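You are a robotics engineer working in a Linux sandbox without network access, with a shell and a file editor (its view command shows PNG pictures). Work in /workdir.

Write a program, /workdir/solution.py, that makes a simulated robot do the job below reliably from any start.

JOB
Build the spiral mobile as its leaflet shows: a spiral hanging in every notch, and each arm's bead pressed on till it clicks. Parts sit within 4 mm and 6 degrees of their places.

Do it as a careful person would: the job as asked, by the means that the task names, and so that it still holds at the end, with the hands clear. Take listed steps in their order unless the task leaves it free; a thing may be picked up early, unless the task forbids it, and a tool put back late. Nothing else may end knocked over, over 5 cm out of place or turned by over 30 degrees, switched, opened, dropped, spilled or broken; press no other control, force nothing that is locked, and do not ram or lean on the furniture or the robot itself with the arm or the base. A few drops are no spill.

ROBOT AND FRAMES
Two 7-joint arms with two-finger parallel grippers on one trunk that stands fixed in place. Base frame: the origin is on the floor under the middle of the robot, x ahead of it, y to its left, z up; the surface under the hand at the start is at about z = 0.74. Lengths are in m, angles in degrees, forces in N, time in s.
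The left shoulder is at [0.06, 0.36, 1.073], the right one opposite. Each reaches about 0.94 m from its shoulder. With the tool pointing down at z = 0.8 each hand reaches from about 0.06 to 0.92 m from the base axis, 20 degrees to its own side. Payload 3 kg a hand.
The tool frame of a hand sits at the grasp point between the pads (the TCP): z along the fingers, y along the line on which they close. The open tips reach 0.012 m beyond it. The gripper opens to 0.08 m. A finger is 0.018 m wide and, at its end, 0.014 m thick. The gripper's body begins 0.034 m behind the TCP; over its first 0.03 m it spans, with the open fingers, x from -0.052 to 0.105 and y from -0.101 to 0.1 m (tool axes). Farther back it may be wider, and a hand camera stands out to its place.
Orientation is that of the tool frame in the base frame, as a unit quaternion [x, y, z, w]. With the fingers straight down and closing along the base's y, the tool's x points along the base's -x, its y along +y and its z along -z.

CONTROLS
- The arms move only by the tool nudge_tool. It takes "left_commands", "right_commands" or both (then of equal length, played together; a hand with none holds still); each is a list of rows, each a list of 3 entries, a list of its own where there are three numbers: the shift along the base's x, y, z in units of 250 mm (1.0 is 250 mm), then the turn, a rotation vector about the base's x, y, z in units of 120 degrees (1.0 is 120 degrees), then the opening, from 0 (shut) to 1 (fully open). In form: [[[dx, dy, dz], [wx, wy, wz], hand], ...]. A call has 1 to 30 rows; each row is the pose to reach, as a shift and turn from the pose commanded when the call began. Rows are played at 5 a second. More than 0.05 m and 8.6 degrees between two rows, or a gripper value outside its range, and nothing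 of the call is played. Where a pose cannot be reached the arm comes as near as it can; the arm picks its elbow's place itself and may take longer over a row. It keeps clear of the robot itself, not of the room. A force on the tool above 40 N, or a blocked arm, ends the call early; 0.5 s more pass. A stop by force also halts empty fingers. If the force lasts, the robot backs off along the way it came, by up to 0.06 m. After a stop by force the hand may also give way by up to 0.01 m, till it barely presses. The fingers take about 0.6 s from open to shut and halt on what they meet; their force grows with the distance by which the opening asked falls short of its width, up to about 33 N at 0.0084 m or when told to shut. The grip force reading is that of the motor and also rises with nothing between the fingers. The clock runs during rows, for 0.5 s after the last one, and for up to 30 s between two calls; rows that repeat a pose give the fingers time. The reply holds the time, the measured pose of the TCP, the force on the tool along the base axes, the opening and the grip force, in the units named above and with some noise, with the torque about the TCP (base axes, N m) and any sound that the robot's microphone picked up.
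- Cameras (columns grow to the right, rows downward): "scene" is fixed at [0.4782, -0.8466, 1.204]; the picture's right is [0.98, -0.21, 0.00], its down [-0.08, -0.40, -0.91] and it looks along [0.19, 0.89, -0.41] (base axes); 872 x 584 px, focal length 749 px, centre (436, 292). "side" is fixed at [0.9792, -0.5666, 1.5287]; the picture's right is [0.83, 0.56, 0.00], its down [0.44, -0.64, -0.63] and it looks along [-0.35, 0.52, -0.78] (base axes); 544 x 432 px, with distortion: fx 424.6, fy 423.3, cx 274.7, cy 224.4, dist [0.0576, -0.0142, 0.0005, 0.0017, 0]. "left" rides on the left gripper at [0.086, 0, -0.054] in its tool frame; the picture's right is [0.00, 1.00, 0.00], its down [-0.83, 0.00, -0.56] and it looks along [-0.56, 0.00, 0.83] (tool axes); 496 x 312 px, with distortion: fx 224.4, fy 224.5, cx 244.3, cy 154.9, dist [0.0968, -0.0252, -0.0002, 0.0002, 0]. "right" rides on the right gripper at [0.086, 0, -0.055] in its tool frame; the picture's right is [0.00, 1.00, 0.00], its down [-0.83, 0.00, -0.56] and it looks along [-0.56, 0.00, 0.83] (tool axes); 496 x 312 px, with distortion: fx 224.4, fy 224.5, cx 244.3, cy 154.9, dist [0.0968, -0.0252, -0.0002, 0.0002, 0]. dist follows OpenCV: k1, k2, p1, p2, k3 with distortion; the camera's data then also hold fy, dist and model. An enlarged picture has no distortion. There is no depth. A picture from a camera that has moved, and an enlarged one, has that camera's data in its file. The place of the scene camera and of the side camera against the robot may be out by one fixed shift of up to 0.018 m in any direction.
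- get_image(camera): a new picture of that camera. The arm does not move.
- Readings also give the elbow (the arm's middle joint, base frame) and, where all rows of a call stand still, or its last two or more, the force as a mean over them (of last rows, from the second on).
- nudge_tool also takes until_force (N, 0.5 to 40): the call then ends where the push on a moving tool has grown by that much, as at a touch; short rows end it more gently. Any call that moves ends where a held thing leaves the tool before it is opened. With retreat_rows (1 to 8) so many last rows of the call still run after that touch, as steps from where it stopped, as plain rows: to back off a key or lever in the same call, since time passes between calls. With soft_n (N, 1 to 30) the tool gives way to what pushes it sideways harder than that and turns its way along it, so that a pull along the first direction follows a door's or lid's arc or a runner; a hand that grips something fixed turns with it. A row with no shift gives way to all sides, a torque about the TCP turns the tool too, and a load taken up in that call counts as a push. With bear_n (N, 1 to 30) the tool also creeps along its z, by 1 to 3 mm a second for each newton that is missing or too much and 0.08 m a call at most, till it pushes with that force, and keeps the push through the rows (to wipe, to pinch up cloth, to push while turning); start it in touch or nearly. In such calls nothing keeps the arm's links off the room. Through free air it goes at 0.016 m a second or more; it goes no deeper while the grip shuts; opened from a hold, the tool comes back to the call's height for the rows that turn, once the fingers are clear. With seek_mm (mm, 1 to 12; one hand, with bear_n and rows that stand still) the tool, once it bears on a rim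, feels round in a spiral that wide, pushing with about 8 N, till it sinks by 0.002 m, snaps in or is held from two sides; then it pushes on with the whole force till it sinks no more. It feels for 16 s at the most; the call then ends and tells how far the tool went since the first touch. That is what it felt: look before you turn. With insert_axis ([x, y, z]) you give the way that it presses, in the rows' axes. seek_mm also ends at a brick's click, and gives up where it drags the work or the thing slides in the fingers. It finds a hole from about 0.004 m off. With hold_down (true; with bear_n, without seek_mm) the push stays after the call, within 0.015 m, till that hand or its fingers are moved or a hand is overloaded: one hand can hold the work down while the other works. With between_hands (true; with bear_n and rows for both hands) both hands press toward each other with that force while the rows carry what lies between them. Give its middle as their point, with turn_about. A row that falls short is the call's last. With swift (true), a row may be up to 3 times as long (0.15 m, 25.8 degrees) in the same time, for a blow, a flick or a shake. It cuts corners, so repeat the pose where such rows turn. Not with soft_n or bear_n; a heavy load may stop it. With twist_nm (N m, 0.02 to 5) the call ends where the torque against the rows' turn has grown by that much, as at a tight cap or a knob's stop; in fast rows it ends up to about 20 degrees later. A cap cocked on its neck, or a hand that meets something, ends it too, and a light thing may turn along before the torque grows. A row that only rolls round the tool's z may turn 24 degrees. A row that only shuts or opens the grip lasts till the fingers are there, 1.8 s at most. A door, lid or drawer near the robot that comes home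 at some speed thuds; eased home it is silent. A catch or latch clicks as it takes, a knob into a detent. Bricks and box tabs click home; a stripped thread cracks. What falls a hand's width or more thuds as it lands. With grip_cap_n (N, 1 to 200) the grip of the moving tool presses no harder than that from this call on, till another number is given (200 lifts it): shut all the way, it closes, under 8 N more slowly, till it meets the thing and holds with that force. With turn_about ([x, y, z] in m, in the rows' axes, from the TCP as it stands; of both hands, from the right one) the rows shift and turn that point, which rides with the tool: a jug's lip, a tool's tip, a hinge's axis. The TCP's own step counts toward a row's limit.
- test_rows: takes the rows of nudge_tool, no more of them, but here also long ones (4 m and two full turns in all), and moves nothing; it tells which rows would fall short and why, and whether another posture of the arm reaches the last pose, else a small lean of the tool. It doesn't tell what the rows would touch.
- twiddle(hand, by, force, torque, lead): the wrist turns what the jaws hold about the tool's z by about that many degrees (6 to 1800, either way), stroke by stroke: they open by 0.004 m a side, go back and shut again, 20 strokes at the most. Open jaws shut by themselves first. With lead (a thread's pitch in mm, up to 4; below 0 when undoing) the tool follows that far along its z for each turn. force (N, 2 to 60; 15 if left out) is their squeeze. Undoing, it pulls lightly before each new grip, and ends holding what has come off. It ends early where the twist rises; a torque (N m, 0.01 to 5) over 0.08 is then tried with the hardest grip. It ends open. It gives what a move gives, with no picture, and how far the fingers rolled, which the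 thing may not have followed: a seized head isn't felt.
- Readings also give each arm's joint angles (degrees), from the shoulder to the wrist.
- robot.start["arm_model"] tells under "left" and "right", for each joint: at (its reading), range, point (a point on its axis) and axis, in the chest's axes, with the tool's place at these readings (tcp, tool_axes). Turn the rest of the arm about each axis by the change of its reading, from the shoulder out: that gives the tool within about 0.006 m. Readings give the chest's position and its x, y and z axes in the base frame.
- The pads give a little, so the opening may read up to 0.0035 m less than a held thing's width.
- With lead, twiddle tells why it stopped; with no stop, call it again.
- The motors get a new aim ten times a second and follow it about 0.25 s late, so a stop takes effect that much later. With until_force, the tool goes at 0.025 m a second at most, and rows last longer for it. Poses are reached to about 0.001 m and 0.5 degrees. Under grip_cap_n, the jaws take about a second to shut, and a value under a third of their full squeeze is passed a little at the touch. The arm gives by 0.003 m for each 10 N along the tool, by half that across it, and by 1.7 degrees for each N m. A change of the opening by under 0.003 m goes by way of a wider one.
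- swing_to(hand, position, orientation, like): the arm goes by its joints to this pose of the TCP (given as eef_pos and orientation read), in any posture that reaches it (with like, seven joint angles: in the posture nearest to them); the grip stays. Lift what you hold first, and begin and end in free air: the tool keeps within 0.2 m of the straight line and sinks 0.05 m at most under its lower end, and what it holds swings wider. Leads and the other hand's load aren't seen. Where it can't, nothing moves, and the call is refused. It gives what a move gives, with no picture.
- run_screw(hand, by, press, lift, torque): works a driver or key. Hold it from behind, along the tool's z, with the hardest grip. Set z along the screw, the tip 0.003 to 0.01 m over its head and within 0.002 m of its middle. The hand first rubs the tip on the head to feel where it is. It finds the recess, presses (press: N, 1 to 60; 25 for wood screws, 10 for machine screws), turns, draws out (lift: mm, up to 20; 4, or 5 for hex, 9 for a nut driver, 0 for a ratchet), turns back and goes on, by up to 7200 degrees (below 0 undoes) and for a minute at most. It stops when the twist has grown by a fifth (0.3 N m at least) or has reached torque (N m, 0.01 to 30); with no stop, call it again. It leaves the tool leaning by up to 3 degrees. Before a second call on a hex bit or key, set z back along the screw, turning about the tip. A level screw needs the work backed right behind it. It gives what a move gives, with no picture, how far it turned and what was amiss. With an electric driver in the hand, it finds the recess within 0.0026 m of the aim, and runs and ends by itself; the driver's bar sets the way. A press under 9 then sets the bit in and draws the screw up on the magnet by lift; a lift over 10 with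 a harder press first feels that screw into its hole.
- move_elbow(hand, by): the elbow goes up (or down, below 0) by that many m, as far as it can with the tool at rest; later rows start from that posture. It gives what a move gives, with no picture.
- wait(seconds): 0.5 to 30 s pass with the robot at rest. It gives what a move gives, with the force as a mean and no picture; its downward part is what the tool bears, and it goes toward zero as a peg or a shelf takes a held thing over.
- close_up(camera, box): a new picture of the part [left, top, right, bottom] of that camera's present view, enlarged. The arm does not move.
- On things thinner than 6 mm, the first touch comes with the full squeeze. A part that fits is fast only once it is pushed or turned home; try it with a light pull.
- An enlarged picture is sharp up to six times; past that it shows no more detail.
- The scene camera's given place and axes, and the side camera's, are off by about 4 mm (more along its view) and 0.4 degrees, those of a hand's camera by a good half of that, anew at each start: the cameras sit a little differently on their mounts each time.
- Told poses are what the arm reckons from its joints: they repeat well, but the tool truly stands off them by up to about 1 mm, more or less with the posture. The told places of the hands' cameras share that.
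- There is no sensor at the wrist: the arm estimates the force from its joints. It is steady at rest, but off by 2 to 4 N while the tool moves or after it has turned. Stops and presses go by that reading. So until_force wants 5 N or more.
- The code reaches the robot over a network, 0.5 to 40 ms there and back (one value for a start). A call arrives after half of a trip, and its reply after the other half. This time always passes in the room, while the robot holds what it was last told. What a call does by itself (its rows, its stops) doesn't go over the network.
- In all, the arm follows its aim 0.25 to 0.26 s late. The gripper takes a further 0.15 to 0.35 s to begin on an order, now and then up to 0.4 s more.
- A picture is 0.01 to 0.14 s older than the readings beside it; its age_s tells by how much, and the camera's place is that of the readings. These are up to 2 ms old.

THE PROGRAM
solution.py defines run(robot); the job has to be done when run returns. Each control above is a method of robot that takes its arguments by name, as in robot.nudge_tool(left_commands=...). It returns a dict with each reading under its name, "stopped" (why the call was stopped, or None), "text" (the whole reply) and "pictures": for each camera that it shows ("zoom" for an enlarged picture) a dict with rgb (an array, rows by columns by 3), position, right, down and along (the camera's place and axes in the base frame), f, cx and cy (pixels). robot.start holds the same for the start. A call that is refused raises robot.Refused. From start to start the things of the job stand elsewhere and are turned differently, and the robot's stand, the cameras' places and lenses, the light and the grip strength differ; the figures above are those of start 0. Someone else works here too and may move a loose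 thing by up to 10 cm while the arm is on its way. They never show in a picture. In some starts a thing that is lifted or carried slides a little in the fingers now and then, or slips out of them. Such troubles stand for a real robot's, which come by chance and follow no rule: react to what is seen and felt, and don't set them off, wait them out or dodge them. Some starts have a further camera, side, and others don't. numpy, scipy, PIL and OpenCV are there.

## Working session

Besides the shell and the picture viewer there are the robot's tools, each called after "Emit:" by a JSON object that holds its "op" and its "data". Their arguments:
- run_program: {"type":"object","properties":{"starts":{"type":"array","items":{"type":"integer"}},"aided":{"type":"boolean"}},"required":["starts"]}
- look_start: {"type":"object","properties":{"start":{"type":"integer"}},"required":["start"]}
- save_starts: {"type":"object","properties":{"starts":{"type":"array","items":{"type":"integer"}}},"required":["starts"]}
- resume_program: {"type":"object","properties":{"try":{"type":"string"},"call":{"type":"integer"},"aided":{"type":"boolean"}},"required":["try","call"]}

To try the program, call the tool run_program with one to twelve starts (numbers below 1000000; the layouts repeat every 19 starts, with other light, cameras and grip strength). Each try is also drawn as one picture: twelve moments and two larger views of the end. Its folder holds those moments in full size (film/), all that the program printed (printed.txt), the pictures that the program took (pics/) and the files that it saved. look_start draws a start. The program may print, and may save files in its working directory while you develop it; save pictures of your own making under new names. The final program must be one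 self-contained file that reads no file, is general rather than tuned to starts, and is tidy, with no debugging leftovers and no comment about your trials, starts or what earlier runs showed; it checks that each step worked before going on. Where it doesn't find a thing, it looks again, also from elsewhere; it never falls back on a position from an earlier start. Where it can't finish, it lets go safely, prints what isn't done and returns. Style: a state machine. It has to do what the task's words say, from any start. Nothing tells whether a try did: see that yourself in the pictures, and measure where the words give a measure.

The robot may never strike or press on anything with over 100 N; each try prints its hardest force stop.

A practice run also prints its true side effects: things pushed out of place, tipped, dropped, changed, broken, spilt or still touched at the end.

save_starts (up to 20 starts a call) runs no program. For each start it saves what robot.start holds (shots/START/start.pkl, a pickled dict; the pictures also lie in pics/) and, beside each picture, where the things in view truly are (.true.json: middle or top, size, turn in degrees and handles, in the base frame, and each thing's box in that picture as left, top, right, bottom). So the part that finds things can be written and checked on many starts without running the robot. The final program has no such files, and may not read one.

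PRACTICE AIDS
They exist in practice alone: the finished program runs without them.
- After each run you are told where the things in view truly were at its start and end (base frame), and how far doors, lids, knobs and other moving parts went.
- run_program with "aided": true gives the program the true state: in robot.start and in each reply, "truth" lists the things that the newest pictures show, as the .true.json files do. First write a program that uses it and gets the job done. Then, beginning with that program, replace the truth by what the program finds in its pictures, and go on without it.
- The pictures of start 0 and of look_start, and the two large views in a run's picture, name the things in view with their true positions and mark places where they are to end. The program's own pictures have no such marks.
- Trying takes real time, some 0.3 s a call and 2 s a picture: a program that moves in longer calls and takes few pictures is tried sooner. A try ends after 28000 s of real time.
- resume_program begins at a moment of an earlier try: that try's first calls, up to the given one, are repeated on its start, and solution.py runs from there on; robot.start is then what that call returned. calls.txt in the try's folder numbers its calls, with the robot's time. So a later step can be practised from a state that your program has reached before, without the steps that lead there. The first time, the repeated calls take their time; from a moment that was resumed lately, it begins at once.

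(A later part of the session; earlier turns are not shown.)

```bash
cd /workdir && cat src/i_steps.py | head -330
```

```text
# ---------------------------------------------------------------- the leaflet's steps

class State(Enum):
    SURVEY = "finding the parts"
    SEARCH = "finding a part again"
    CLEAR = "making room for the mobile"
    POST = "the post in the foot"
    HUB = "the hub on the post"
    ARMS = "the arms in the hub"
    INNER = "the inner spirals"
    OUTER = "the outer spirals"
    BEADS = "the beads"
    CHECK = "checking the arms"
    FINISH = "standing the mobile upright"
    DONE = "done"


# The arms in the order in which they come round in each step, so that the purple one ends in front.
ROUNDS = {State.ARMS: (0, 3, 2, 1), State.INNER: (0, 3, 2, 1), State.OUTER: (1, 0, 3, 2), State.BEADS: (2, 1, 0, 3)}
MISSES = np.array([[0, 0], [0, 1], [0, -1], [1, 0], [-1, 0], [0, 2], [0, -2]])


def station_yaws(k):
    """The hub's yaw with arm k pointing at the robot, and after it others that leave more room at the sides."""
    return [180 - 90 * k + aside for aside in (0, -45, 45, -25, 25, -65, 65)]


def coloured(classes, colour, points):
    """The share of these points that has the colour, in the view that shows least of it."""
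    return min(seen.share(seen.colour[colour], points) for seen in classes)


class Builder(Workshop):
    def __init__(self, robot):
        super().__init__(robot)
        self.upright, self.misses, self.sought = False, Counter(), set()
        self.clicked, self.unchecked, self.mended = set(), set(), set()

    def open_work(self):
        """For each state, what is left of it."""
        mobile = self.mobile
        if self.place is None:
            return {State.SURVEY: [None]}
        done = {State.ARMS: mobile.arms, State.BEADS: mobile.beads,
                State.INNER: {k for k, notch in mobile.spirals if notch == "inner"},
                State.OUTER: {k for k, notch in mobile.spirals if notch == "outer"}}
        busy = any(hand.held for hand in self.hands)
        work = {State.SEARCH: [name for name in PARTS if self.missing(name) and name not in self.sought and not busy],
                State.CLEAR: [] if mobile.post or self.right.held else self.in_the_way(),
                State.POST: [None] * (mobile.post is None), State.HUB: [None] * (mobile.hub is None),
                **{state: [k for k in order if k not in done[state]] for state, order in ROUNDS.items()},
                State.CHECK: sorted(self.unchecked & mobile.beads), State.FINISH: [None] * (not self.upright)}
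        return {state: left for state, left in work.items() if left}

    def in_the_way(self):
        return [thing for thing in self.world.things if thing.kind != "post"
                and (in_the_way(thing, self.mobile.foot.p, self.place) or not self.movable(thing))]

    def survey(self, _):
        world, uncalibrated = self.world, list(self.hands)
        for hand in self.hands:
            self.visit(hand, OUTLOOKS[0])
            hand.white = hand.white * table_colour(hand.look()) / 128
        for outlooks in (OUTLOOKS[:4], OUTLOOKS[4:7], OUTLOOKS[7:]):
            for hand in self.hands:
                self.park(self.other(hand))
                for outlook in outlooks:
                    self.visit(hand, outlook)
                    if hand in uncalibrated and hand.calibrate():
                        uncalibrated.remove(hand)
                    self.observe(hand, mapping=True)
            if world.foot() and world.leaflet and all(len(world.named(name)) >= count for name, count in PARTS.items()):
                break
        self.park(self.right)
        if world.foot() is None:
            raise Trouble("the foot is not to be seen")
        self.plan()

    def plan(self):
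        world = self.world
        world.mobile = Mobile(world.foot())
        world.rack = [Thing("rack", arm.pose) for arm in world.named("arm") if not on_table(arm)]
        world.floor.finish(world.things, world.mobile.foot, world.leaflet)
        self.place = choose_place(self.right.chain, world.floor, world.things, world.mobile.foot, world.leaflet)

    def recover(self, name):
        """A part that isn't found now is looked for again when its turn comes."""
        self.search(name)
        if self.missing(name):
            self.sought.add(name)

    def clear(self, thing):
        if not self.free(thing, anyhow):
            raise Trouble(f"the {thing.name} can't be moved")

    def look_down_on(self, point, far):
        """Brings the right hand's camera over a point, as straight above it as the arm can."""
        hand = self.right
        self.park(self.left)
        bearing = azimuth_of(point - hand.chain.shoulder)
        for further, aside, tilt in product((0, 0.07), (0, -20, 20), (34, 22, 10)):
            R = lean(bearing + aside, tilt, True)
            goal = Pose(point - R @ hand.camera(Z * (far + further)), R)
            q = hand.chain.posture(goal)
            if q is not None and hand.clearance(q, self.world.obstacles()) > 0.02:
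                return self.travel(hand, goal, q)
        raise Trouble("the right hand can't look down there")

    def view_socket(self):
        hand, mobile = self.right, self.mobile
        hand.grip(OPEN)
        for _ in range(3):
            self.look_down_on(mobile.foot.p, 0.19)
            view = self.look(hand, mobile.foot.p, 0.025)
            foot, support = fit_pose(socket_outline, mobile.foot, (0.002, 0.002, 0.003), (0, 0, 6), [view])
            if support > 0.7:
                mobile.foot = flat(view.on_level(view.project(foot.p), mobile.foot.p[2]), foot.yaw)
                return
            for foot in find_feet(Classes(self.look(hand))):
                mobile.foot = foot.pose
        raise Trouble("the foot isn't where it was seen")

    def view_post(self):
        """Finds the standing post, and with it the foot."""
        hand, mobile = self.right, self.mobile
        hand.grip(OPEN)
        for aside in ((-0.08, 0, 0), (0, -0.08, 0), (0, 0.08, 0)):
            self.look_down_on(mobile.foot.p + aside, 0.36)
            posts = find_standing_posts(Classes(self.look(hand)))
            near = [post for post in posts if norm(post.pose.p - mobile.post.p) < 0.15]
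            if near:
                return mobile.stand(max(near, key=lambda post: post.merit).pose)
        mobile.post = None
        raise Trouble("the post doesn't stand in the foot")

    def drawn(self, tool, spin, share=1.0):
        """Where a tool that grips the post is once the foot has gone that share of its way, turning by spin."""
        foot = self.mobile.foot.p
        return flat(foot + (self.place - foot) * share, spin * share) * tool.shifted(-foot)

    def way_in(self, post):
        """The best way round to seat the held post and then draw the foot to its place by a low grip."""
        chain, mobile, world, ways = self.right.chain, self.mobile, self.world, []
        others = [thing for thing in world.things + [world.leaflet] if thing and thing.kind != "post"]
        obstacles = np.vstack([body_of(others), TRUNK])

        def is_clear(path):
            return all(hand_gap(pose, 0.045, obstacles) > 0.008 for pose in path)

        for quarter in range(4):
            seat = mobile.seat_of_post() * flat((0, 0, 0), 90 * quarter)
            tool = seat * post.pose.inverse()
            if hand_gap(tool, 0.045, obstacles) < 0.008 or chain.posture(tool.shifted(Z * 0.06), tool) is None:
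                continue
            for spin in (0, 30, -30, 60, -60):
                lows = (Pose([*tool.p[:2], height], tool.R) for height in TABLE + np.arange(0.08, 0.13, 0.005))
                paths = ([tool] + [self.drawn(low, spin, share) for share in np.linspace(0, 1, 6)] for low in lows)
                paths = (path + [path[-1].shifted(-path[-1].R[:, 2] * 0.06)] for path in paths)
                path = next(filter(is_clear, paths), None)
                q = path and chain.posture(tool.shifted(Z * 0.06), *path)
                if q is not None and links_gap(chain.links(q)[1], obstacles) > 0.05:
                    height = path[1].p[2]
                    merit = min(chain.margin(q), 25) - 1000 * max(height, TABLE + 0.095) - abs(spin) / 4
                    ways.append((merit, seat, q, height, spin))
                    break
        return max(ways, key=lambda way: way[0])[1:] if ways else None

    def lower_home(self, hand, tool, depth, slack):
        """Lowers the held part by its joint's depth to this pose of the tool, feeling for the way in if it must."""
        hand.go(tool.shifted(Z * (depth + 0.004 + slack)))
        hand.step(-Z * (depth + 0.008 + 2 * slack), pace=0.003, touch=8)
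        if hand.pose.p[2] > tool.p[2] + 0.003:
            hand.seek(-Z, 12, 4)
        if abs(hand.pose.p[2] - tool.p[2]) > slack:
            raise Trouble(f"the {hand.held.name} doesn't go home")

    def set_post(self, _):
        hand, mobile = self.right, self.mobile
        if not hand.held:
            self.view_socket()
        self.fetch(hand, "post", accept=self.way_in)
        way = self.way_in(hand.held)
        if way is None:
            raise Trouble("the hand can't bring the post to the socket")
        seat, q, height, spin = way
        self.travel(hand, (seat * hand.held.pose.inverse()).shifted(Z * 0.06), q)
        self.inspect(hand)
        try:
            with suppress(Slip):
                self.lower_home(hand, seat * hand.held.pose.inverse(), SOCKET_DEPTH, 0.01)
        except Trouble:
            hand.step(Z * 0.05, pace=0.01)
            raise
        hand.grip(0.035)
        mobile.post = mobile.seat_of_post()
        try:
            self.draw_foot(hand, height, spin)
        finally:
            hand.grip(0.045)
            hand.step(-hand.pose.R[:, 2] * 0.06, pace=0.012)

    def draw_foot(self, hand, height, spin):
        """Grips the seated post low down, so that the foot doesn't tip, and draws it to the mobile's place."""
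        way = self.place - self.mobile.foot.p
        if norm(way) > 0.005:
            hand.go(Pose([*hand.pose.p[:2], height], hand.pose.R), touch=8)
            hand.grip(0)
            start = hand.pose
            try:
                hand.step(self.drawn(start, spin).p - start.p + unit(way) * 0.005, Z * spin, pace=0.005)
                hand.step(-unit(way) * 0.005, pace=0.002)
            finally:
                post = hand.pose * start.inverse() * self.mobile.post
                self.mobile.stand(flat([*post.p[:2], self.mobile.post.p[2]], post.yaw))

    def set_hub(self, _):
        hand, mobile = self.right, self.mobile
        if not hand.held:
            self.view_post()
        self.fetch(hand, "hub")
        ways = []
        for quarter in range(4):
            tool = mobile.seat_of_hub() * flat((0, 0, 0), 90 * quarter) * hand.held.pose.inverse()
            q = hand.chain.posture(tool.shifted(Z * 0.06), tool.shifted(Z * 0.05 - heading(tool.yaw) * 0.05), tool)
            if q is not None:
                ways.append((abs(q[6]), tool, q))
        if not ways:
            raise Trouble("the hand can't bring the hub to the post")
        _, tool, q = min(ways, key=lambda way: way[0])
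        self.travel(hand, tool.shifted(Z * 0.06), q)
        views = []
        for side in (1, -1):
            hand.go(tool.shifted(Z * 0.05 - heading(tool.yaw) * 0.045 + heading(tool.yaw + 90) * side * 0.03))
            views.append(self.look(hand, mobile.post(SIGNS * POST / 2), 0.015))
        post, support = fit_pose(standing_post_outline, mobile.post, (0.004, 0.004, 0.0006), (2, 2, 5), views,
                                 pivot=mobile.foot)
        if support < 0.4:
            raise Trouble("the post isn't where it was seen")
        mobile.stand(post)
        hand.go(tool.shifted(Z * 0.05))
        self.inspect(hand)
        seat = flat(mobile.seat_of_hub().p, hand.load.pose.yaw + wrap(post.yaw - hand.load.pose.yaw, 90))
        tool = seat * hand.held.pose.inverse()
        with suppress(Slip), self.leaving(hand, tool.shifted(Z * 0.08)):
            self.lower_home(hand, tool, HUB_DEPTH, 0.004)
            hand.grip(0.072)
        mobile.hub = flat(seat.p, wrap(seat.yaw + 90, 90) - 90 - 90 * ROUNDS[State.ARMS][0])
        try:
            self.view_hub(hand)
        except Trouble:
            mobile.hub = None
            raise

    def watch_hub(self):
        """The hub's pose, as the left hand's camera sees it from the front."""
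        hand, hub = self.left, self.mobile.hub
        R = lean(azimuth_of(hub.p - hand.chain.shoulder), 20)
        goal = Pose(hub.p - R @ hand.camera(Z * 0.36), R)
        if norm(goal.p - hand.pose.p) > 0.04:
            self.travel(hand, goal)
        seen = self.fit_hub([self.look(hand, hub(SIGNS * HUB / 2), 0.02)], (0.006, 0.006, 0.0003), (2, 2, 2))
        if seen is None:
            raise Trouble("the hub can't be watched")
        return seen

    def fit_arm(self, k):
        hand, mobile = self.right, self.mobile
        self.fetch(hand, "arm", [facing - 90 * k for facing in (-90, -120, -60, -150, 180)])
        tool = mobile.seat_of_arm(k) * hand.held.pose.inverse()
        inward = heading(mobile.arm(k).yaw)
        above = tool.shifted(Z * 0.07 - inward * 0.02)
        q = hand.chain.posture(above, tool.shifted(-inward * 0.03), tool.shifted(inward * 0.01))
        self.travel(hand, above, q)
        views = []
        for side in (1, -1):
            hand.go(above.shifted(np.cross(Z, inward) * side * 0.045))
            views.append(self.look(hand, mobile.hub(SIGNS * HUB / 2), 0.012))
        hub = self.fit_hub(views, (0.004, 0.004, 0.001), (2, 2, 3))
        if hub is None:
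            raise Trouble("the hub isn't where it was seen")
        mobile.settle(hub)
        hand.go(above)
        self.inspect(hand)
        with suppress(Slip):
            self.insert_arm(k)
        hand.grip(0.024)
        mobile.arms.add(k)
        mobile.settle(hub)
        hand.step(Z * 0.07, pace=0.012)
        self.seat_arm(k)

    def insert_arm(self, k):
        """The post gives way too easily for a miss to be felt, so the left hand's camera watches the hub."""
        hand = self.right
        seat = self.mobile.seat_of_arm(k) * self.correction("arm")
        home, inward = seat * hand.held.pose.inverse(), seat.R[:, 0]

        def at(depth):
            return home.shifted(inward * (depth - BORE_DEPTH))

        def pushed():
            return (self.watch_hub().p - unpushed.p) @ inward

        hand.go(at(-0.009).shifted(Z * 0.01))
        hand.go(at(-0.004))
        unpushed = self.watch_hub()
        try:
            hand.go(at(0.006), pace=0.002, touch=10)
            if pushed() > 0.003:
                hand.wiggle(inward, 0.0018)
            if pushed() > 0.004 or hand.go(at(BORE_DEPTH + 0.001), pace=0.002, touch=10) or pushed() > 0.009:
                self.misses["arm"] += 1
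                raise Trouble("the arm doesn't go into the hub")
        except Trouble:
            hand.go(at(-0.025), pace=0.003)
            raise

    def correction(self, kind):
        """The shift across its way in with which a part is tried; one that has worked is kept."""
        return Pose(np.r_[0, MISSES[self.misses[kind] % len(MISSES)] * 0.001])

    def seat_arm(self, k):
        """Looks whether arm k is right in; if not, pushes it home by its pin, with the side of a finger."""
        hand, mobile = self.right, self.mobile
        stands = [hand.pose.shifted(heading(mobile.arm(k).yaw + 90) * aside) for aside in (0.04, -0.04)]
        for _ in range(5):
            stand = stands[0]
            hand.go(stand)
            self.view_hub(hand)
            try:
```

```bash
cd /workdir && sed -n 330,600p src/i_steps.py
```

```text
            try:
                arm = self.view_arm(hand, k, [stand])[0]
            except Trouble:
                stands.pop(0)
                if stands:
                    continue
                mobile.arms.remove(k)
                raise
            inward = heading(arm.yaw)
            short = (mobile.arm(k).p - arm.p) @ inward
            if short < 0.002:
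                return
            touching = Pose(arm.p - stand.R @ [-0.009, hand.aim / 2 + 0.007, 0.002], stand.R)
            above = touching.shifted(Z * 0.05 - inward * 0.008)
            hand.go(above)
            with self.leaving(hand, above):
                hand.go(touching.shifted(-inward * 0.008))
                hand.go(touching.shifted(inward * (short + 0.002)), pace=0.002, touch=8)
                hand.go(touching.shifted(-inward * 0.005), pace=0.003)

    def view_arm(self, hand, k, stands):
        """Measures arm k from these poses of the hand. Gives its pose, and the views."""
        mobile, views = self.mobile, []
        for stand in stands:
            hand.go(stand)
            views.append(self.look(hand, mobile.arm(k)(corners((0, 0.093), (0,), (0, -0.018))), 0.014))
        parts = [part for part in mobile.parts() if part.kind in ("spiral", "bead")]
        guess = mobile.arm(k)
        arm, support = fit_pose(lambda eye: arm_outline(eye, ARM_LEN - BORE_DEPTH - 0.003), guess,
                                (0.005, 0.004, 0.002), (0, 3, 4), views, body_of(parts), guess * Pose(X * 0.1))
        if support < 0.4:
            raise Trouble("an arm isn't where it should be")
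        return arm, views

    def stands(self, k):
        """The left hand's pose before the tip of arm k, and those to the left and right that it looks from."""
        arm = self.mobile.arm(k)
        R, inward = lean(arm.yaw, 90, True), heading(arm.yaw)
        return [Pose(arm.p - inward * back + np.cross(Z, inward) * side - Z * 0.01, R)
                for back, side in ((0.065, 0), (0.045, 0.06), (0.045, -0.06))]

    def come_to_arm(self, k):
        """Brings the left hand, level, before arm k; measures the arm, and what the hand holds."""
        hand = self.left
        front, *sides = self.stands(k)
        self.travel(hand, sides[0], hand.chain.posture(*sides, front, front.shifted(front.R[:, 2] * 0.14 - Z * 0.045)))
        if hand.held and hand.held.kind == "spiral":
            self.inspect(hand)
        arm = self.view_arm(hand, k, sides)[0]
        if hand.held:
            hand.go(front)
            self.inspect(hand)
        return arm

    def find_ring(self, arm, views, notch, colour):
        """The spiral that was hung toward this notch, wherever on the arm it has ended; None if there is none."""
        classes, best, best_merit = [Classes(view) for view in views], None, 1.15
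        for aside in (0, -1, 1, -2, 2, -3, -4, -5, -6, -7):
            along = NOTCH[notch] + 0.008 * aside
            if along > 0 and best_merit < 1.35:
                guess = hanging(arm, along)
                ring, support = fit_pose(ring_outline, guess, (0.001, 0.001, 0.005), (10, 4, 2), views,
                                         carried(arm, BODIES["arm"]), guess * Pose(X * RING_R))
                coil = ring(corners(-COIL_FROM - np.arange(0.002, 0.012, 0.002), np.linspace(-0.006, 0.006, 5), (0,)))
                merit = support + coloured(classes, colour, coil) - 0.2 * (aside != 0)
                if merit > best_merit:
                    best, best_merit = Thing("spiral", ring, colour), merit
        return best

    def thread(self, arm, notch, first):
        """Leads the held spiral's ring along the arm from the first place on, and leaves it in the notch."""
        hand = self.left
        level, upright = Pose(R=lean(arm.yaw, 90, True)), Pose(R=hanging(arm, 0).R @ hand.held.pose.R.T)
        R, ring = level.toward(upright, min(1, 20 / (norm(turn_of(upright.R @ level.R.T)) + 1e-6))).R, hand.held

        def ring_at(along, drop=0.0):
            return Pose(arm(X * along) - Z * drop - R @ ring.pose.p, R)

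        with suppress(Slip), self.leaving(hand, ring_at(-0.05, 0.004), 0.046):
            for along in first:
                hand.go(ring_at(along), pace=0.015)
            if hand.go(ring_at(NOTCH[notch]), pace=0.008, touch=8):
                raise Trouble(f"the ring of the {ring.name} caught on the arm")
            hand.go(ring_at(NOTCH[notch], 0.008), pace=0.002)
            hand.grip(0.046)

    def true_up(self, k, notch, measured=None):
        """Sees that the spiral hangs straight in its notch; if it doesn't, takes it once more and sets it there."""
        hand, colour = self.left, COLOURS[k] if notch == "outer" else "orange"
        front, *sides = self.stands(k)
        for tries_left in (2, 1, 0):
            arm, views = measured or self.view_arm(hand, k, sides)
            spiral, measured = self.find_ring(arm, views, notch, colour), None
            hand.go(front)
            if spiral is None:
                self.mobile.spirals.discard((k, notch))
                raise Trouble(f"the {colour} spiral doesn't hang on its arm")
            along = arm.inverse()(spiral.pose(X * RING_R))[0]
            twist = wrap(azimuth_of(spiral.pose.R[:, 2]) - arm.yaw, 180)
            if abs(along - NOTCH[notch]) < 0.002 and abs(twist) < 6 or not tries_left:
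                return
            tool = Pose(spiral.pose(-X * 0.045), turn(Z * np.clip(twist, -12, 12) / 2) @ front.R)
            hand.grip(0.046)
            hand.go(tool.shifted(-front.R[:, 2] * (along + 0.05)))
            hand.go(tool, pace=0.01)
            hand.grip(0, SQUEEZE["spiral"][0])
            hand.held = spiral.at(hand.pose.inverse() * spiral.pose)
            self.thread(arm, notch, [along])

    def hang(self, k, notch, name):
        self.fetch(self.left, name, station_yaws(k))
        self.turn_to(station_yaws(k)[0])
        self.park(self.right)
        self.thread(self.come_to_arm(k), notch, (-0.035, -0.012))
        self.mobile.spirals.add((k, notch))
        self.true_up(k, notch)

    def hang_inner(self, k):
        self.hang(k, "inner", "orange spiral")

    def hang_outer(self, k):
        self.hang(k, "outer", f"{COLOURS[k]} spiral")

    @contextmanager
    def holding_hub(self, k):
        """Turns arm k to the front, where the right hand holds the hub against presses along it."""
        self.turn_to(station_yaws(k)[0])
        self.grip_hub(quarters=[k])
        try:
            yield
        finally:
            self.release_hub()

    def press_bead(self, k):
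        hand, mobile = self.left, self.mobile
        self.fetch(hand, f"{COLOURS[k]} bead", station_yaws(k))
        with self.holding_hub(k):
            arm = self.come_to_arm(k)
            home = bead_seat(arm.shifted(Z * 0.0005) * self.correction("bead")) * hand.held.pose.inverse()
            inward, clicks = arm.R[:, 0], hand.link.clicks
            hand.go(home.shifted(-inward * 0.03))
            hand.go(home.shifted(-inward * (PIN_LEN + 0.003)))
            with suppress(Slip), self.leaving(hand, home.shifted(-inward * 0.06), 0.04):
                if self.press_on(home, inward):
                    hand.grip(0.04)
            if not hand.held:
                mobile.beads.add(k)
                self.unchecked.add(k)
                if hand.link.clicks > clicks:
                    self.clicked.add(k)
                return self.true_arm(k)
        self.misses["bead"] += 1
        self.put_back(hand)
        raise Trouble(f"the {COLOURS[k]} bead missed its pin")

    def press_on(self, home, inward):
        """Presses the held bead against its pin till it clicks. Tells whether the pin has gone into it."""
        hand = self.left
        clicks, bead = hand.link.clicks, hand.held
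        for overtravel in (0.009, 0.009, 0.012, 0.015):
            hand.press(home.p + inward * overtravel)
            if hand.link.clicks > clicks:
                break
            seen, support = hand.load.fitted(*SLID_PLAY[1], [hand.look(extent(hand.load), 0.012)], hand.pose)
            if support < 0.3 or norm(seen.p - home(bead.pose.p)) > 0.004:
                return False
            # The pin is in, but askew: a new grip lets the bead come straight.
            hand.grip(0.026)
            hand.grip(0)
            hand.held = bead
        return True

    def true_arm(self, k, crept=False):
        """With the hub held: presses the bead till it has clicked and the arm is home, and trues the outer spiral."""
        hand, mobile = self.left, self.mobile
        front, *sides = self.stands(k)
        for overtravel in (0.006, 0.009, 0.012, None):
            arm, views = self.view_arm(hand, k, sides)
            bead = fit_bead(Thing("bead", bead_seat(arm), COLOURS[k]), (0.001, 0.001, 0.004), views)[0]
            hand.go(front)
            if coloured(map(Classes, views), COLOURS[k], bead(SIGNS * 0.004)) < 0.5:
                mobile.beads.discard(k)
                self.clicked.discard(k)
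                raise Trouble(f"the {COLOURS[k]} bead isn't on its pin")
            inward, clicks = arm.R[:, 0], hand.link.clicks
            short = (bead_seat(mobile.arm(k)).p - bead.p) @ inward
            if k in self.clicked and short < 0.003 and not crept or overtravel is None:
                break
            crept = False
            touching = Pose(bead.p - inward * (BEAD_R + 0.012), front.R)
            hand.grip(0.002)
            with self.leaving(hand, touching.shifted(-inward * 0.04)):
                hand.go(touching.shifted(-inward * 0.006))
                hand.press(touching.p + inward * (max(short, 0) + overtravel))
            if hand.link.clicks > clicks:
                self.clicked.add(k)
        self.unchecked.discard(k)
        self.true_up(k, "outer", (arm, views))

    def check_arm(self, k):
        with self.holding_hub(k):
            self.come_to_arm(k)
            self.true_arm(k, True)

    def finish(self, _):
        """Stands the mobile upright, and looks from above whether an arm has crept out of the hub."""
        hand, mobile = self.right, self.mobile
        self.turn_to(station_yaws(ROUNDS[State.BEADS][-1])[0])
        self.look_down_on(mobile.hub.p, 0.22)
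        self.view_hub(hand)
        for k in set(range(4)) - self.mended:
            bead = Thing("bead", bead_seat(mobile.arm(k)), COLOURS[k])
            seen, support = fit_bead(bead, (0.0005, 0.004, 0.004), [self.look(hand, bead.pose.p, 0.025)])
            if support < 0.3 or (bead.pose.p - seen.p) @ mobile.arm(k).R[:, 0] > 0.0008:
                self.unchecked.add(k)
        self.mended |= self.unchecked
        self.upright = not self.unchecked

    def let_go(self):
        """Lays down whatever is held, and brings both hands to rest."""
        for hand in sorted(self.hands, key=lambda hand: 0 if self.place is None else norm(hand.pose.p - self.place)):
            for _ in range(3):
                try:
                    if hand.held:
                        self.put_back(hand)
                    self.park(hand)
                    break
                except Exception as trouble:
                    print(f"While letting go: {trouble}.")

    def run(self):
        steps = {State.SURVEY: self.survey, State.SEARCH: self.recover, State.CLEAR: self.clear,
                 State.POST: self.set_post, State.HUB: self.set_hub, State.ARMS: self.fit_arm,
                 State.INNER: self.hang_inner, State.OUTER: self.hang_outer, State.BEADS: self.press_bead,
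                 State.CHECK: self.check_arm, State.FINISH: self.finish}
        tries, failures = Counter(), 0
        while failures < 9:
            state, left = next(iter(self.open_work().items()), (State.DONE, None))
            stage = state, len(self.mobile.parts()) if self.mobile else 0
            tries[stage] += 1
            if state is State.DONE or tries[stage] > 25:
                break
            self.sought = set(filter(self.missing, self.sought))
            try:
                with suppress(Detour):
                    steps[state](left[0])
                failures = 0
            except Exception as trouble:
                print(f"Trouble with {state.value}: {trouble}.")
                failures, self.shaken = failures + 1, True
                if failures % 3 == 0:
                    self.let_go()
        self.let_go()
        undone = [state.value for state in self.open_work() if state is not State.SEARCH]
        unheard = self.mobile.beads - self.clicked if self.mobile else ()
        undone += [f"the click of the {COLOURS[k]} bead" for k in unheard]
        print("Not done: " + "; ".join(undone) + "." if undone else "The mobile is built.")


def run(robot):
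    Builder(robot).run()
```

```bash
cd /workdir && L=runs/047_start96/log.txt; n=$(grep -n "yellow bead missed" $L | head -1 | cut -d: -f1); echo $n; wc -l $L; sed -n "$((n-60)),$((n+45))p" $L | cut -c1-170
```

```text
1023
2154 runs/047_start96/log.txt
[903] t=1337 swing r swing_to<swing<cross_to<travel p=[0.5114, -0.3827, 0.9757] F=[2.1, 0.3, 2.2] o=0.0361 q=[-4, -6, 2, 140, -3, 51, -90]  
[904] t=1340 swing r swing_to<swing<cross_to<travel p=[0.4598, -0.47, 1.1003] F=[4.4, -0.9, 2.6] o=0.0361 q=[-16, -18, 2, 132, -2, 76, -14]  
[905] t=1341 nudge l grip<take<fetch<press_bead p=[0.4598, 0.4697, 1.1001] F=[-2.5, -0.4, -1.3] o=0.0801 q=[-14, -19, -1, 132, -3, 76, -13]  
[906] t=1343 swing l swing_to<swing<cross_to<travel p=[0.5144, 0.4141, 1.1749] F=[-2.7, -0.3, -0.5] o=0.0801 q=[-5, -20, -1, 125, -2, 72, -12]  
[907] t=1344 swing l swing_to<swing<cross_to<travel p=[0.6476, 0.1418, 1.1394] F=[-4.0, 0.9, -2.9] o=0.0801 q=[15, 6, 6, 103, -2, 62, -9]  
[908] t=1346 swing l swing_to<swing<cross_to<travel p=[0.5821, -0.2009, 1.0427] F=[-4.2, 0.5, -2.5] o=0.0801 q=[46, 33, 1, 81, 0, 51, -6]  
[909] t=1348 swing l swing_to<swing<cross_to<travel p=[0.5007, -0.2799, 0.8648] F=[-3.3, -0.4, -1.2] o=0.0801 q=[54, 51, 1, 73, 0, 48, -5]  
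   fit 129 close_in<take<fetch<press_bead sup=0.94 p=[ 0.5003 -0.2807  0.747 ] yaw=0.0 d=[ 0.7 -0.5  0. ] r=[0. 0. 0.] 
[912] t=1350 nudge l grip<take<fetch<press_bead p=[0.4998, -0.28, 0.864] F=[-3.2, -0.9, -1.3] o=0.04 q=[54, 51, 1, 73, 0, 48, -5]  
[913] t=1351 nudge l step<go<take<fetch p=[0.4999, -0.2811, 0.8151] F=[-3.6, 0.8, -0.6] o=0.04 q=[55, 56, 1, 72, -1, 44, -4]  
[914] t=1354 nudge l step<go<take<fetch p=[0.4999, -0.2807, 0.7543] F=[1.1, -1.6, 0.1] o=0.04 q=[54, 64, 2, 68, -1, 40, -4]  
[915] t=1357 nudge l grip<take<fetch<press_bead p=[0.4998, -0.2807, 0.7542] F=[1.1, -1.8, 0.1] o=0.0185 q=[54, 64, 2, 68, -1, 40, -4]  
[916] t=1358 nudge l grip<take<fetch<press_bead p=[0.4998, -0.2807, 0.7542] F=[0.9, -1.7, 0.4] o=0.0182 q=[54, 64, 2, 68, -1, 40, -4]  
[917] t=1359 nudge l step<go<leaving<take p=[0.5001, -0.2808, 0.8045] F=[0.7, -1.9, -0.8] o=0.0182 q=[54, 57, 2, 71, -1, 43, -4]  
== turn_to [0] real=1043
[918] t=1362 nudge l glide<skim<travel<travel p=[0.5044, -0.2384, 0.7811] F=[1.7, -1.4, -0.6] o=0.0182 q=[59, 58, -5, 72, -12, 51, -9]  
[919] t=1363 nudge l glide<skim<travel<travel p=[0.516, -0.2021, 0.7955] F=[1.9, -1.0, -0.4] o=0.0182 q=[68, 60, -14, 70, -29, 64, -16]  
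[920] t=1364 swing l swing_to<glide<skim<travel p=[0.5159, -0.2018, 0.7941] F=[1.1, -0.8, -0.3] o=0.0182 q=[61, 59, -2, 70, -40, 67, -13]  
[921] t=1366 nudge l glide<skim<travel<travel p=[0.5176, -0.1729, 0.8106] F=[2.9, -1.3, 0.4] o=0.0182 q=[68, 57, -9, 78, -56, 70, -18]  
[922] t=1368 nudge l glide<skim<travel<travel p=[0.5197, -0.1454, 0.8153] F=[3.2, -1.6, -0.1] o=0.0182 q=[75, 55, -16, 91, -73, 68, -19]  
[923] t=1369 swing l swing_to<glide<skim<travel p=[0.5188, -0.1456, 0.8152] F=[3.1, -1.0, 0.6] o=0.0182 q=[68, 54, -6, 90, -80, 74, -19]  
[924] t=1370 nudge l glide<skim<travel<travel p=[0.5295, -0.0983, 0.8177] F=[3.0, -0.5, -0.3] o=0.0182 q=[71, 49, -12, 104, -96, 71, -15]  
[925] t=1372 nudge l glide<skim<travel<travel p=[0.5474, -0.0594, 0.8154] F=[3.9, -0.1, -0.4] o=0.0182 q=[73, 48, -19, 115, -116, 69, -10]  
[926] t=1373 nudge l glide<skim<travel<travel p=[0.5472, 0.0126, 0.8302] F=[3.7, -1.0, 0.0] o=0.0182 q=[72, 42, -22, 126, -122, 70, -4]  
[927] t=1375 nudge r grip<grip_hub<holding_hub<press_bead p=[0.46, -0.4703, 1.1001] F=[4.4, -1.3, 3.2] o=0.0801 q=[-16, -18, 1, 132, -2, 76, -14]  
[928] t=1377 swing r swing_to<swing<cross_to<travel p=[0.6089, -0.3357, 1.0854] F=[1.3, 0.8, 1.2] o=0.0801 q=[-2, 2, 6, 112, -2, 70, -86]  
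[929] t=1380 swing r swing_to<swing<cross_to<travel p=[0.6891, -0.1288, 1.0321] F=[0.9, 1.1, 2.4] o=0.0801 q=[18, 23, 2, 92, -1, 64, -159]  
   fit 130 fit_hub<view_hub<grip_hub<holding_hub sup=0.88 p=[ 0.6892 -0.1278  0.9261] yaw=-0.2 d=[0.1 0.7 0.1] r=[0.  0.1 0.2] 
[931] t=1381 nudge r grip<grip_hub<holding_hub<press_bead p=[0.6891, -0.1288, 1.0322] F=[0.9, 1.3, 2.2] o=0.07 q=[18, 23, 2, 92, -1, 64, -159]  
[932] t=1382 nudge r step<go<grip_hub<holding_hub p=[0.6898, -0.128, 0.9765] F=[1.3, 1.1, 0.5] o=0.07 q=[18, 26, 2, 96, -1, 58, -159]  
[933] t=1384 nudge r step<go<grip_hub<holding_hub p=[0.6891, -0.1281, 0.9522] F=[-0.4, -1.3, 1.6] o=0.07 q=[18, 28, 3, 97, -2, 55, -158]  
[934] t=1386 nudge r grip<grip_hub<holding_hub<press_bead p=[0.6892, -0.1282, 0.9522] F=[-0.6, -0.5, 1.5] o=0.0557 q=[18, 28, 3, 97, -2, 55, -159]  
[935] t=1388 nudge l glide<skim<travel<travel p=[0.5131, -0.0674, 0.8147] F=[4.0, 0.3, -0.3] o=0.0182 q=[75, 46, -16, 117, -114, 72, -11]  
[936] t=1389 nudge l glide<skim<travel<travel p=[0.5129, -0.0683, 0.9191] F=[3.7, 0.6, -2.4] o=0.0182 q=[76, 30, -18, 125, -115, 70, -19]  
[938] t=1391 nudge l step<go<view_arm<come_to_arm p=[0.513, -0.1878, 0.9179] F=[3.3, -0.1, -0.5] o=0.0182 q=[76, 42, -15, 104, -106, 68, -30]  
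   fit 131 view_arm<come_to_arm<press_bead sup=0.76 p=[ 0.5596 -0.1291  0.9296] yaw=0.1 d=[ 1.8 -0.8  0.8] r=[0.  0.2 0.3] 
[940] t=1392 nudge l step<go<come_to_arm<press_bead p=[0.4931, -0.1279, 0.9193] F=[3.9, -0.7, 1.1] o=0.0182 q=[78, 34, -16, 117, -109, 70, -24]  
   fit 132 inspect<come_to_arm<press_bead sup=1.00 p=[ 0.4974 -0.1279  0.92  ] yaw=-179.4 d=[-0.2 -0.  -2.9] r=[0. 0. 0.] 
[942] t=1393 nudge l step<go<press_bead p=[0.5271, -0.1288, 0.929] F=[3.5, -0.7, 0.2] o=0.0182 q=[74, 33, -16, 114, -108, 62, -29]  
[943] t=1394 nudge l step<go<press_bead p=[0.5453, -0.1292, 0.9292] F=[3.0, 0.3, 0.2] o=0.0182 q=[72, 34, -17, 111, -109, 60, -29]  
[944] t=1397 nudge l step<press<press_on<press_bead p=[0.5663, -0.129, 0.9301] F=[-1.1, -0.6, -0.7] o=0.0182 q=[70, 36, -17, 109, -110, 59, -29]  
   fit 133 press_on<press_bead sup=0.81 p=[ 0.5684 -0.1289  0.9306] yaw=172.2 d=[-0.  -0.  -2.3] r=[0. 0. 0.] 
[946] t=1399 nudge l step<go<leaving<press_bead p=[0.4976, -0.1291, 0.9274] F=[0.4, -0.3, -0.2] o=0.0182 q=[77, 32, -16, 117, -107, 64, -28]  
[947] t=1401 nudge r grip<release_hub<holding_hub<press_bead p=[0.6893, -0.1282, 0.9523] F=[-0.1, -0.4, 0.5] o=0.0675 q=[18, 28, 3, 97, -2, 55, -159]  
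[948] t=1403 nudge r step<release_hub<holding_hub<press_bead p=[0.6889, -0.1285, 1.0325] F=[0.5, 0.2, -0.6] o=0.0675 q=[17, 23, 4, 92, -2, 64, -159]  
[949] t=1404 nudge r grip<release_hub<holding_hub<press_bead p=[0.6888, -0.1285, 1.0325] F=[0.2, 0.0, -0.5] o=0.0795 q=[17, 23, 4, 92, -2, 64, -159]  
== put_back ['left'] real=1094
[950] t=1407 swing r swing_to<swing<cross_to<travel p=[0.6089, -0.3343, 1.0857] F=[1.3, -1.5, 0.2] o=0.0795 q=[5, 2, -2, 112, -2, 70, -86]  
[951] t=1410 swing r swing_to<swing<cross_to<travel p=[0.4599, -0.4696, 1.1001] F=[2.3, -2.5, 4.1] o=0.0795 q=[-14, -18, 0, 132, -2, 76, -14]  
[952] t=1412 nudge l glide<skim<travel<travel p=[0.5261, -0.1589, 0.8326] F=[-0.5, -1.0, 0.5] o=0.0182 q=[73, 49, -14, 102, -106, 64, -25]  
[953] t=1413 nudge l glide<skim<travel<travel p=[0.5303, -0.1909, 0.8148] F=[-0.8, -0.6, 0.1] o=0.0182 q=[66, 54, -6, 88, -85, 63, -26]  
[954] t=1415 nudge l glide<skim<travel<travel p=[0.4994, -0.2216, 0.8147] F=[-0.7, -0.9, -0.8] o=0.0182 q=[62, 55, 2, 79, -66, 65, -21]  
[955] t=1416 swing l swing_to<glide<skim<travel p=[0.4996, -0.2224, 0.8139] F=[-0.9, -0.4, -0.9] o=0.0182 q=[68, 55, -7, 79, -58, 61, -23]  
[956] t=1418 nudge l glide<skim<travel<travel p=[0.4995, -0.2562, 0.7958] F=[-0.9, -1.1, -1.1] o=0.0182 q=[60, 61, 1, 65, -39, 61, -16]  
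[957] t=1420 nudge l glide<skim<travel<travel p=[0.4968, -0.282, 0.7821] F=[-2.9, -1.3, -1.1] o=0.0182 q=[51, 63, 10, 64, -23, 52, -4]  
[958] t=1420 swing l swing_to<glide<skim<travel p=[0.4968, -0.2816, 0.7814] F=[-2.9, -1.1, -0.5] o=0.0182 q=[57, 63, 0, 63, -13, 51, -8]  
[959] t=1422 nudge l glide<skim<travel<travel p=[0.4995, -0.2813, 0.8046] F=[-3.2, -1.1, -1.4] o=0.0182 q=[52, 57, 5, 72, -5, 43, -2]  
[960] t=1425 nudge l step<go<lay_down<put_back p=[0.5003, -0.2807, 0.7546] F=[0.7, 1.0, 1.5] o=0.0182 q=[52, 64, 5, 68, -5, 40, -3]  
[961] t=1426 nudge l grip<lay_down<put_back<press_bead p=[0.5003, -0.2806, 0.7545] F=[0.8, 0.8, 1.4] o=0.0353 q=[52, 64, 5, 68, -5, 40, -3]  
[962] t=1428 nudge l step<go<leaving<lay_down p=[0.4997, -0.2808, 0.8647] F=[0.4, 0.5, 0.0] o=0.0353 q=[51, 52, 6, 73, -5, 48, -2]  
   trouble in press_bead the yellow bead missed its pin
!! Trouble with the beads: the yellow bead missed its pin.
== search ['yellow bead'] real=1116
[963] t=1430 swing l swing_to<swing<cross_to<travel p=[0.5823, -0.2026, 1.0436] F=[0.2, 0.2, -0.4] o=0.0353 q=[44, 33, 4, 80, -4, 52, -4]  
[964] t=1432 swing l swing_to<swing<cross_to<travel p=[0.6478, 0.1388, 1.1382] F=[1.5, 0.2, 0.7] o=0.0353 q=[20, 7, 1, 102, -3, 62, -8]  
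[965] t=1434 swing l swing_to<swing<cross_to<travel p=[0.5157, 0.4132, 1.1741] F=[1.1, -0.6, 1.4] o=0.0353 q=[-6, -20, 0, 125, -3, 73, -12]  
[966] t=1435 swing l swing_to<swing<cross_to<travel p=[0.4606, 0.4696, 1.0996] F=[-0.4, -0.3, 1.7] o=0.0353 q=[-13, -18, -1, 132, -3, 76, -13]  
[967] t=1437 swing r swing_to<swing<cross_to<travel p=[0.545, -0.2416, 0.9535] F=[1.0, -1.1, 2.5] o=0.0795 q=[16, 12, 1, 119, -9, 70, -19]  
[968] t=1439 nudge r step<go<travel<travel p=[0.5446, -0.2426, 0.914] F=[0.8, -0.2, 0.3] o=0.0795 q=[16, 15, 1, 121, -10, 65, -18]  
[971] t=1441 nudge r step<travel<travel<examine p=[0.5447, -0.2423, 0.9545] F=[0.4, 0.2, -0.9] o=0.0795 q=[16, 11, 1, 120, -9, 70, -18]  
[972] t=1443 swing r swing_to<swing<cross_to<travel p=[0.5739, -0.26, 1.0073] F=[-1.1, -0.4, -1.3] o=0.0795 q=[9, -1, 3, 130, -5, 49, -100]  
[973] t=1446 swing r swing_to<swing<cross_to<travel p=[0.5564, -0.2949, 0.8952] F=[-1.2, 0.9, -1.3] o=0.0795 q=[3, 8, 4, 140, 0, 28, -183]  
[975] t=1449 swing r swing_to<swing<cross_to<travel p=[0.4995, -0.278, 0.8928] F=[-1.0, 0.6, -2.1] o=0.0795 q=[10, 2, 1, 146, 0, 33, -90]  
[976] t=1452 swing r swing_to<swing<cross_to<travel p=[0.4393, -0.2664, 0.8898] F=[2.0, -1.2, 0.1] o=0.0795 q=[10, -4, 3, 152, 1, 39, 3]  
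   EXAM 134 yellow bead views=3: [ 0.512 -0.293  0.75 ] yaw=-96 askew=145
== press_bead [2] real=1129
== roll ['yellow bead'] real=1129
== relay ['yellow bead'] real=1129
== take ['right', 'yellow bead', False] real=1129
[978] t=1455 swing r swing_to<swing<cross_to<travel p=[0.4755, -0.2763, 0.8789] F=[-0.1, 0.8, -0.6] o=0.0795 q=[9, 3, 1, 147, 12, 39, -65]  
[979] t=1457 swing r swing_to<swing<cross_to<travel p=[0.5114, -0.2927, 0.8647] F=[-1.2, 0.4, -0.1] o=0.0795 q=[2, 9, 4, 141, 21, 38, -132]  
   fit 135 close_in<take<relay<free sup=0.94 p=[ 0.512  -0.2927  0.7496] yaw=-96.0 d=[-0.2 -0.4  0. ] r=[0. 0. 0.] 
[982] t=1459 nudge r grip<take<relay<free p=[0.5114, -0.2925, 0.8646] F=[-1.0, -0.4, -0.5] o=0.0395 q=[1, 9, 4, 141, 22, 38, -132]  
[983] t=1460 nudge r step<go<take<relay p=[0.5116, -0.2926, 0.815] F=[0.2, -0.7, -1.0] o=0.0395 q=[1, 17, 5, 140, 24, 31, -135]  
[984] t=1463 nudge r step<go<take<relay p=[0.5119, -0.2922, 0.7558] F=[0.0, 0.3, 0.8] o=0.0395 q=[0, 27, 7, 138, 26, 24, -138]  
[985] t=1466 nudge r grip<take<relay<free p=[0.5122, -0.292, 0.7558] F=[-1.2, 0.8, -1.0] o=0.0196 q=[0, 27, 7, 138, 26, 25, -138]  
[986] t=1467 nudge r grip<take<relay<free p=[0.5122, -0.292, 0.7558] F=[-1.3, 1.0, -1.0] o=0.019 q=[0, 27, 7, 138, 26, 25, -138]  
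[987] t=1468 nudge r step<go<leaving<take p=[0.5122, -0.293, 0.8048] F=[0.6, 0.6, -1.2] o=0.019 q=[0, 19, 6, 140, 24, 30, -136]  
[988] t=1470 nudge r glide<skim<travel<travel p=[0.5151, -0.2968, 0.8] F=[-1.3, 1.4, -1.1] o=0.019 q=[20, 22, -9, 134, -11, 41, -109]  
[989] t=1472 swing r swing_to<glide<skim<travel p=[0.5151, -0.2971, 0.8] F=[-2.0, 1.8, 0.1] o=0.019 q=[7, 22, 4, 133, -19, 42, -104]  
[990] t=1473 nudge r glide<skim<travel<travel p=[0.5145, -0.298, 0.8118] F=[-2.0, 3.4, -0.9] o=0.019 q=[22, 20, -6, 137, -53, 43, -78]  
[991] t=1475 nudge r glide<skim<travel<travel p=[0.4981, -0.2991, 0.7967] F=[-2.4, 2.5, -0.1] o=0.019 q=[29, 20, -11, 145, -100, 40, -39]  
[992] t=1476 swing r swing_to<glide<skim<travel p=[0.4986, -0.3002, 0.7969] F=[-2.6, 2.8, -0.2] o=0.019 q=[21, 20, -3, 145, -102, 43, -38]  
[993] t=1478 nudge r glide<skim<travel<travel p=[0.4554, -0.2671, 0.7841] F=[-1.4, 1.9, 0.0] o=0.019 q=[22, 18, 0, 155, -138, 49, -7]  
[994] t=1480 nudge r step<go<lay_down<relay p=[0.4948, -0.2783, 0.7555] F=[0.6, 0.4, 0.1] o=0.019 q=[20, 26, -1, 147, -143, 48, -5]  
[995] t=1481 nudge r grip<lay_down<relay<free p=[0.4948, -0.2783, 0.7555] F=[1.1, 0.7, 0.5] o=0.035 q=[20, 26, -1, 147, -143, 48, -5]  
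[996] t=1484 nudge r step<go<leaving<lay_down p=[0.4079, -0.2545, 0.8194] F=[-1.2, -0.2, 0.5] o=0.035 q=[25, 7, 3, 164, -132, 48, -9]  
== search ['yellow bead'] real=1150
[997] t=1486 nudge r grip<examine<search<recover p=[0.4082, -0.2543, 0.8196] F=[-1.2, 0.2, 0.6] o=0.0801 q=[25, 7, 3, 164, -132, 48, -9]  
[998] t=1488 swing r swing_to<swing<cross_to<travel p=[0.5152, -0.3058, 0.8954] F=[-0.2, 0.1, -0.7] o=0.0801 q=[21, 9, 2, 142, -70, 59, -14]  
[999] t=1490 swing r swing_to<swing<cross_to<travel p=[0.5449, -0.241, 0.9535] F=[1.4, -1.0, 0.0] o=0.0801 q=[14, 12, 3, 119, -10, 70, -18]  
[1000] t=1492 nudge r step<go<travel<travel p=[0.5447, -0.2417, 0.9141] F=[-0.4, 0.0, 0.2] o=0.0801 q=[17, 15, 0, 121, -9, 64, -18]  
[1003] t=1494 nudge r step<travel<travel<examine p=[0.5444, -0.2416, 0.9539] F=[0.3, 0.4, 0.4] o=0.0801 q=[17, 11, 0, 120, -9, 69, -19]  
[1004] t=1496 swing r swing_to<swing<cross_to<travel p=[0.5743, -0.2592, 1.0067] F=[-0.2, -0.1, -1.4] o=0.0801 q=[10, 0, 2, 130, -5, 49, -101]  
[1005] t=1499 swing r swing_to<swing<cross_to<travel p=[0.5566, -0.294, 0.8951] F=[-1.3, 0.7, -1.2] o=0.0801 q=[4, 8, 3, 140, 0, 29, -183]  
[1007] t=1500 nudge r step<travel<travel<examine p=[0.5566, -0.2942, 0.9156] F=[-1.4, 0.5, -2.4] o=0.0801 q=[4, 5, 3, 140, 0, 32, -183]  
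```

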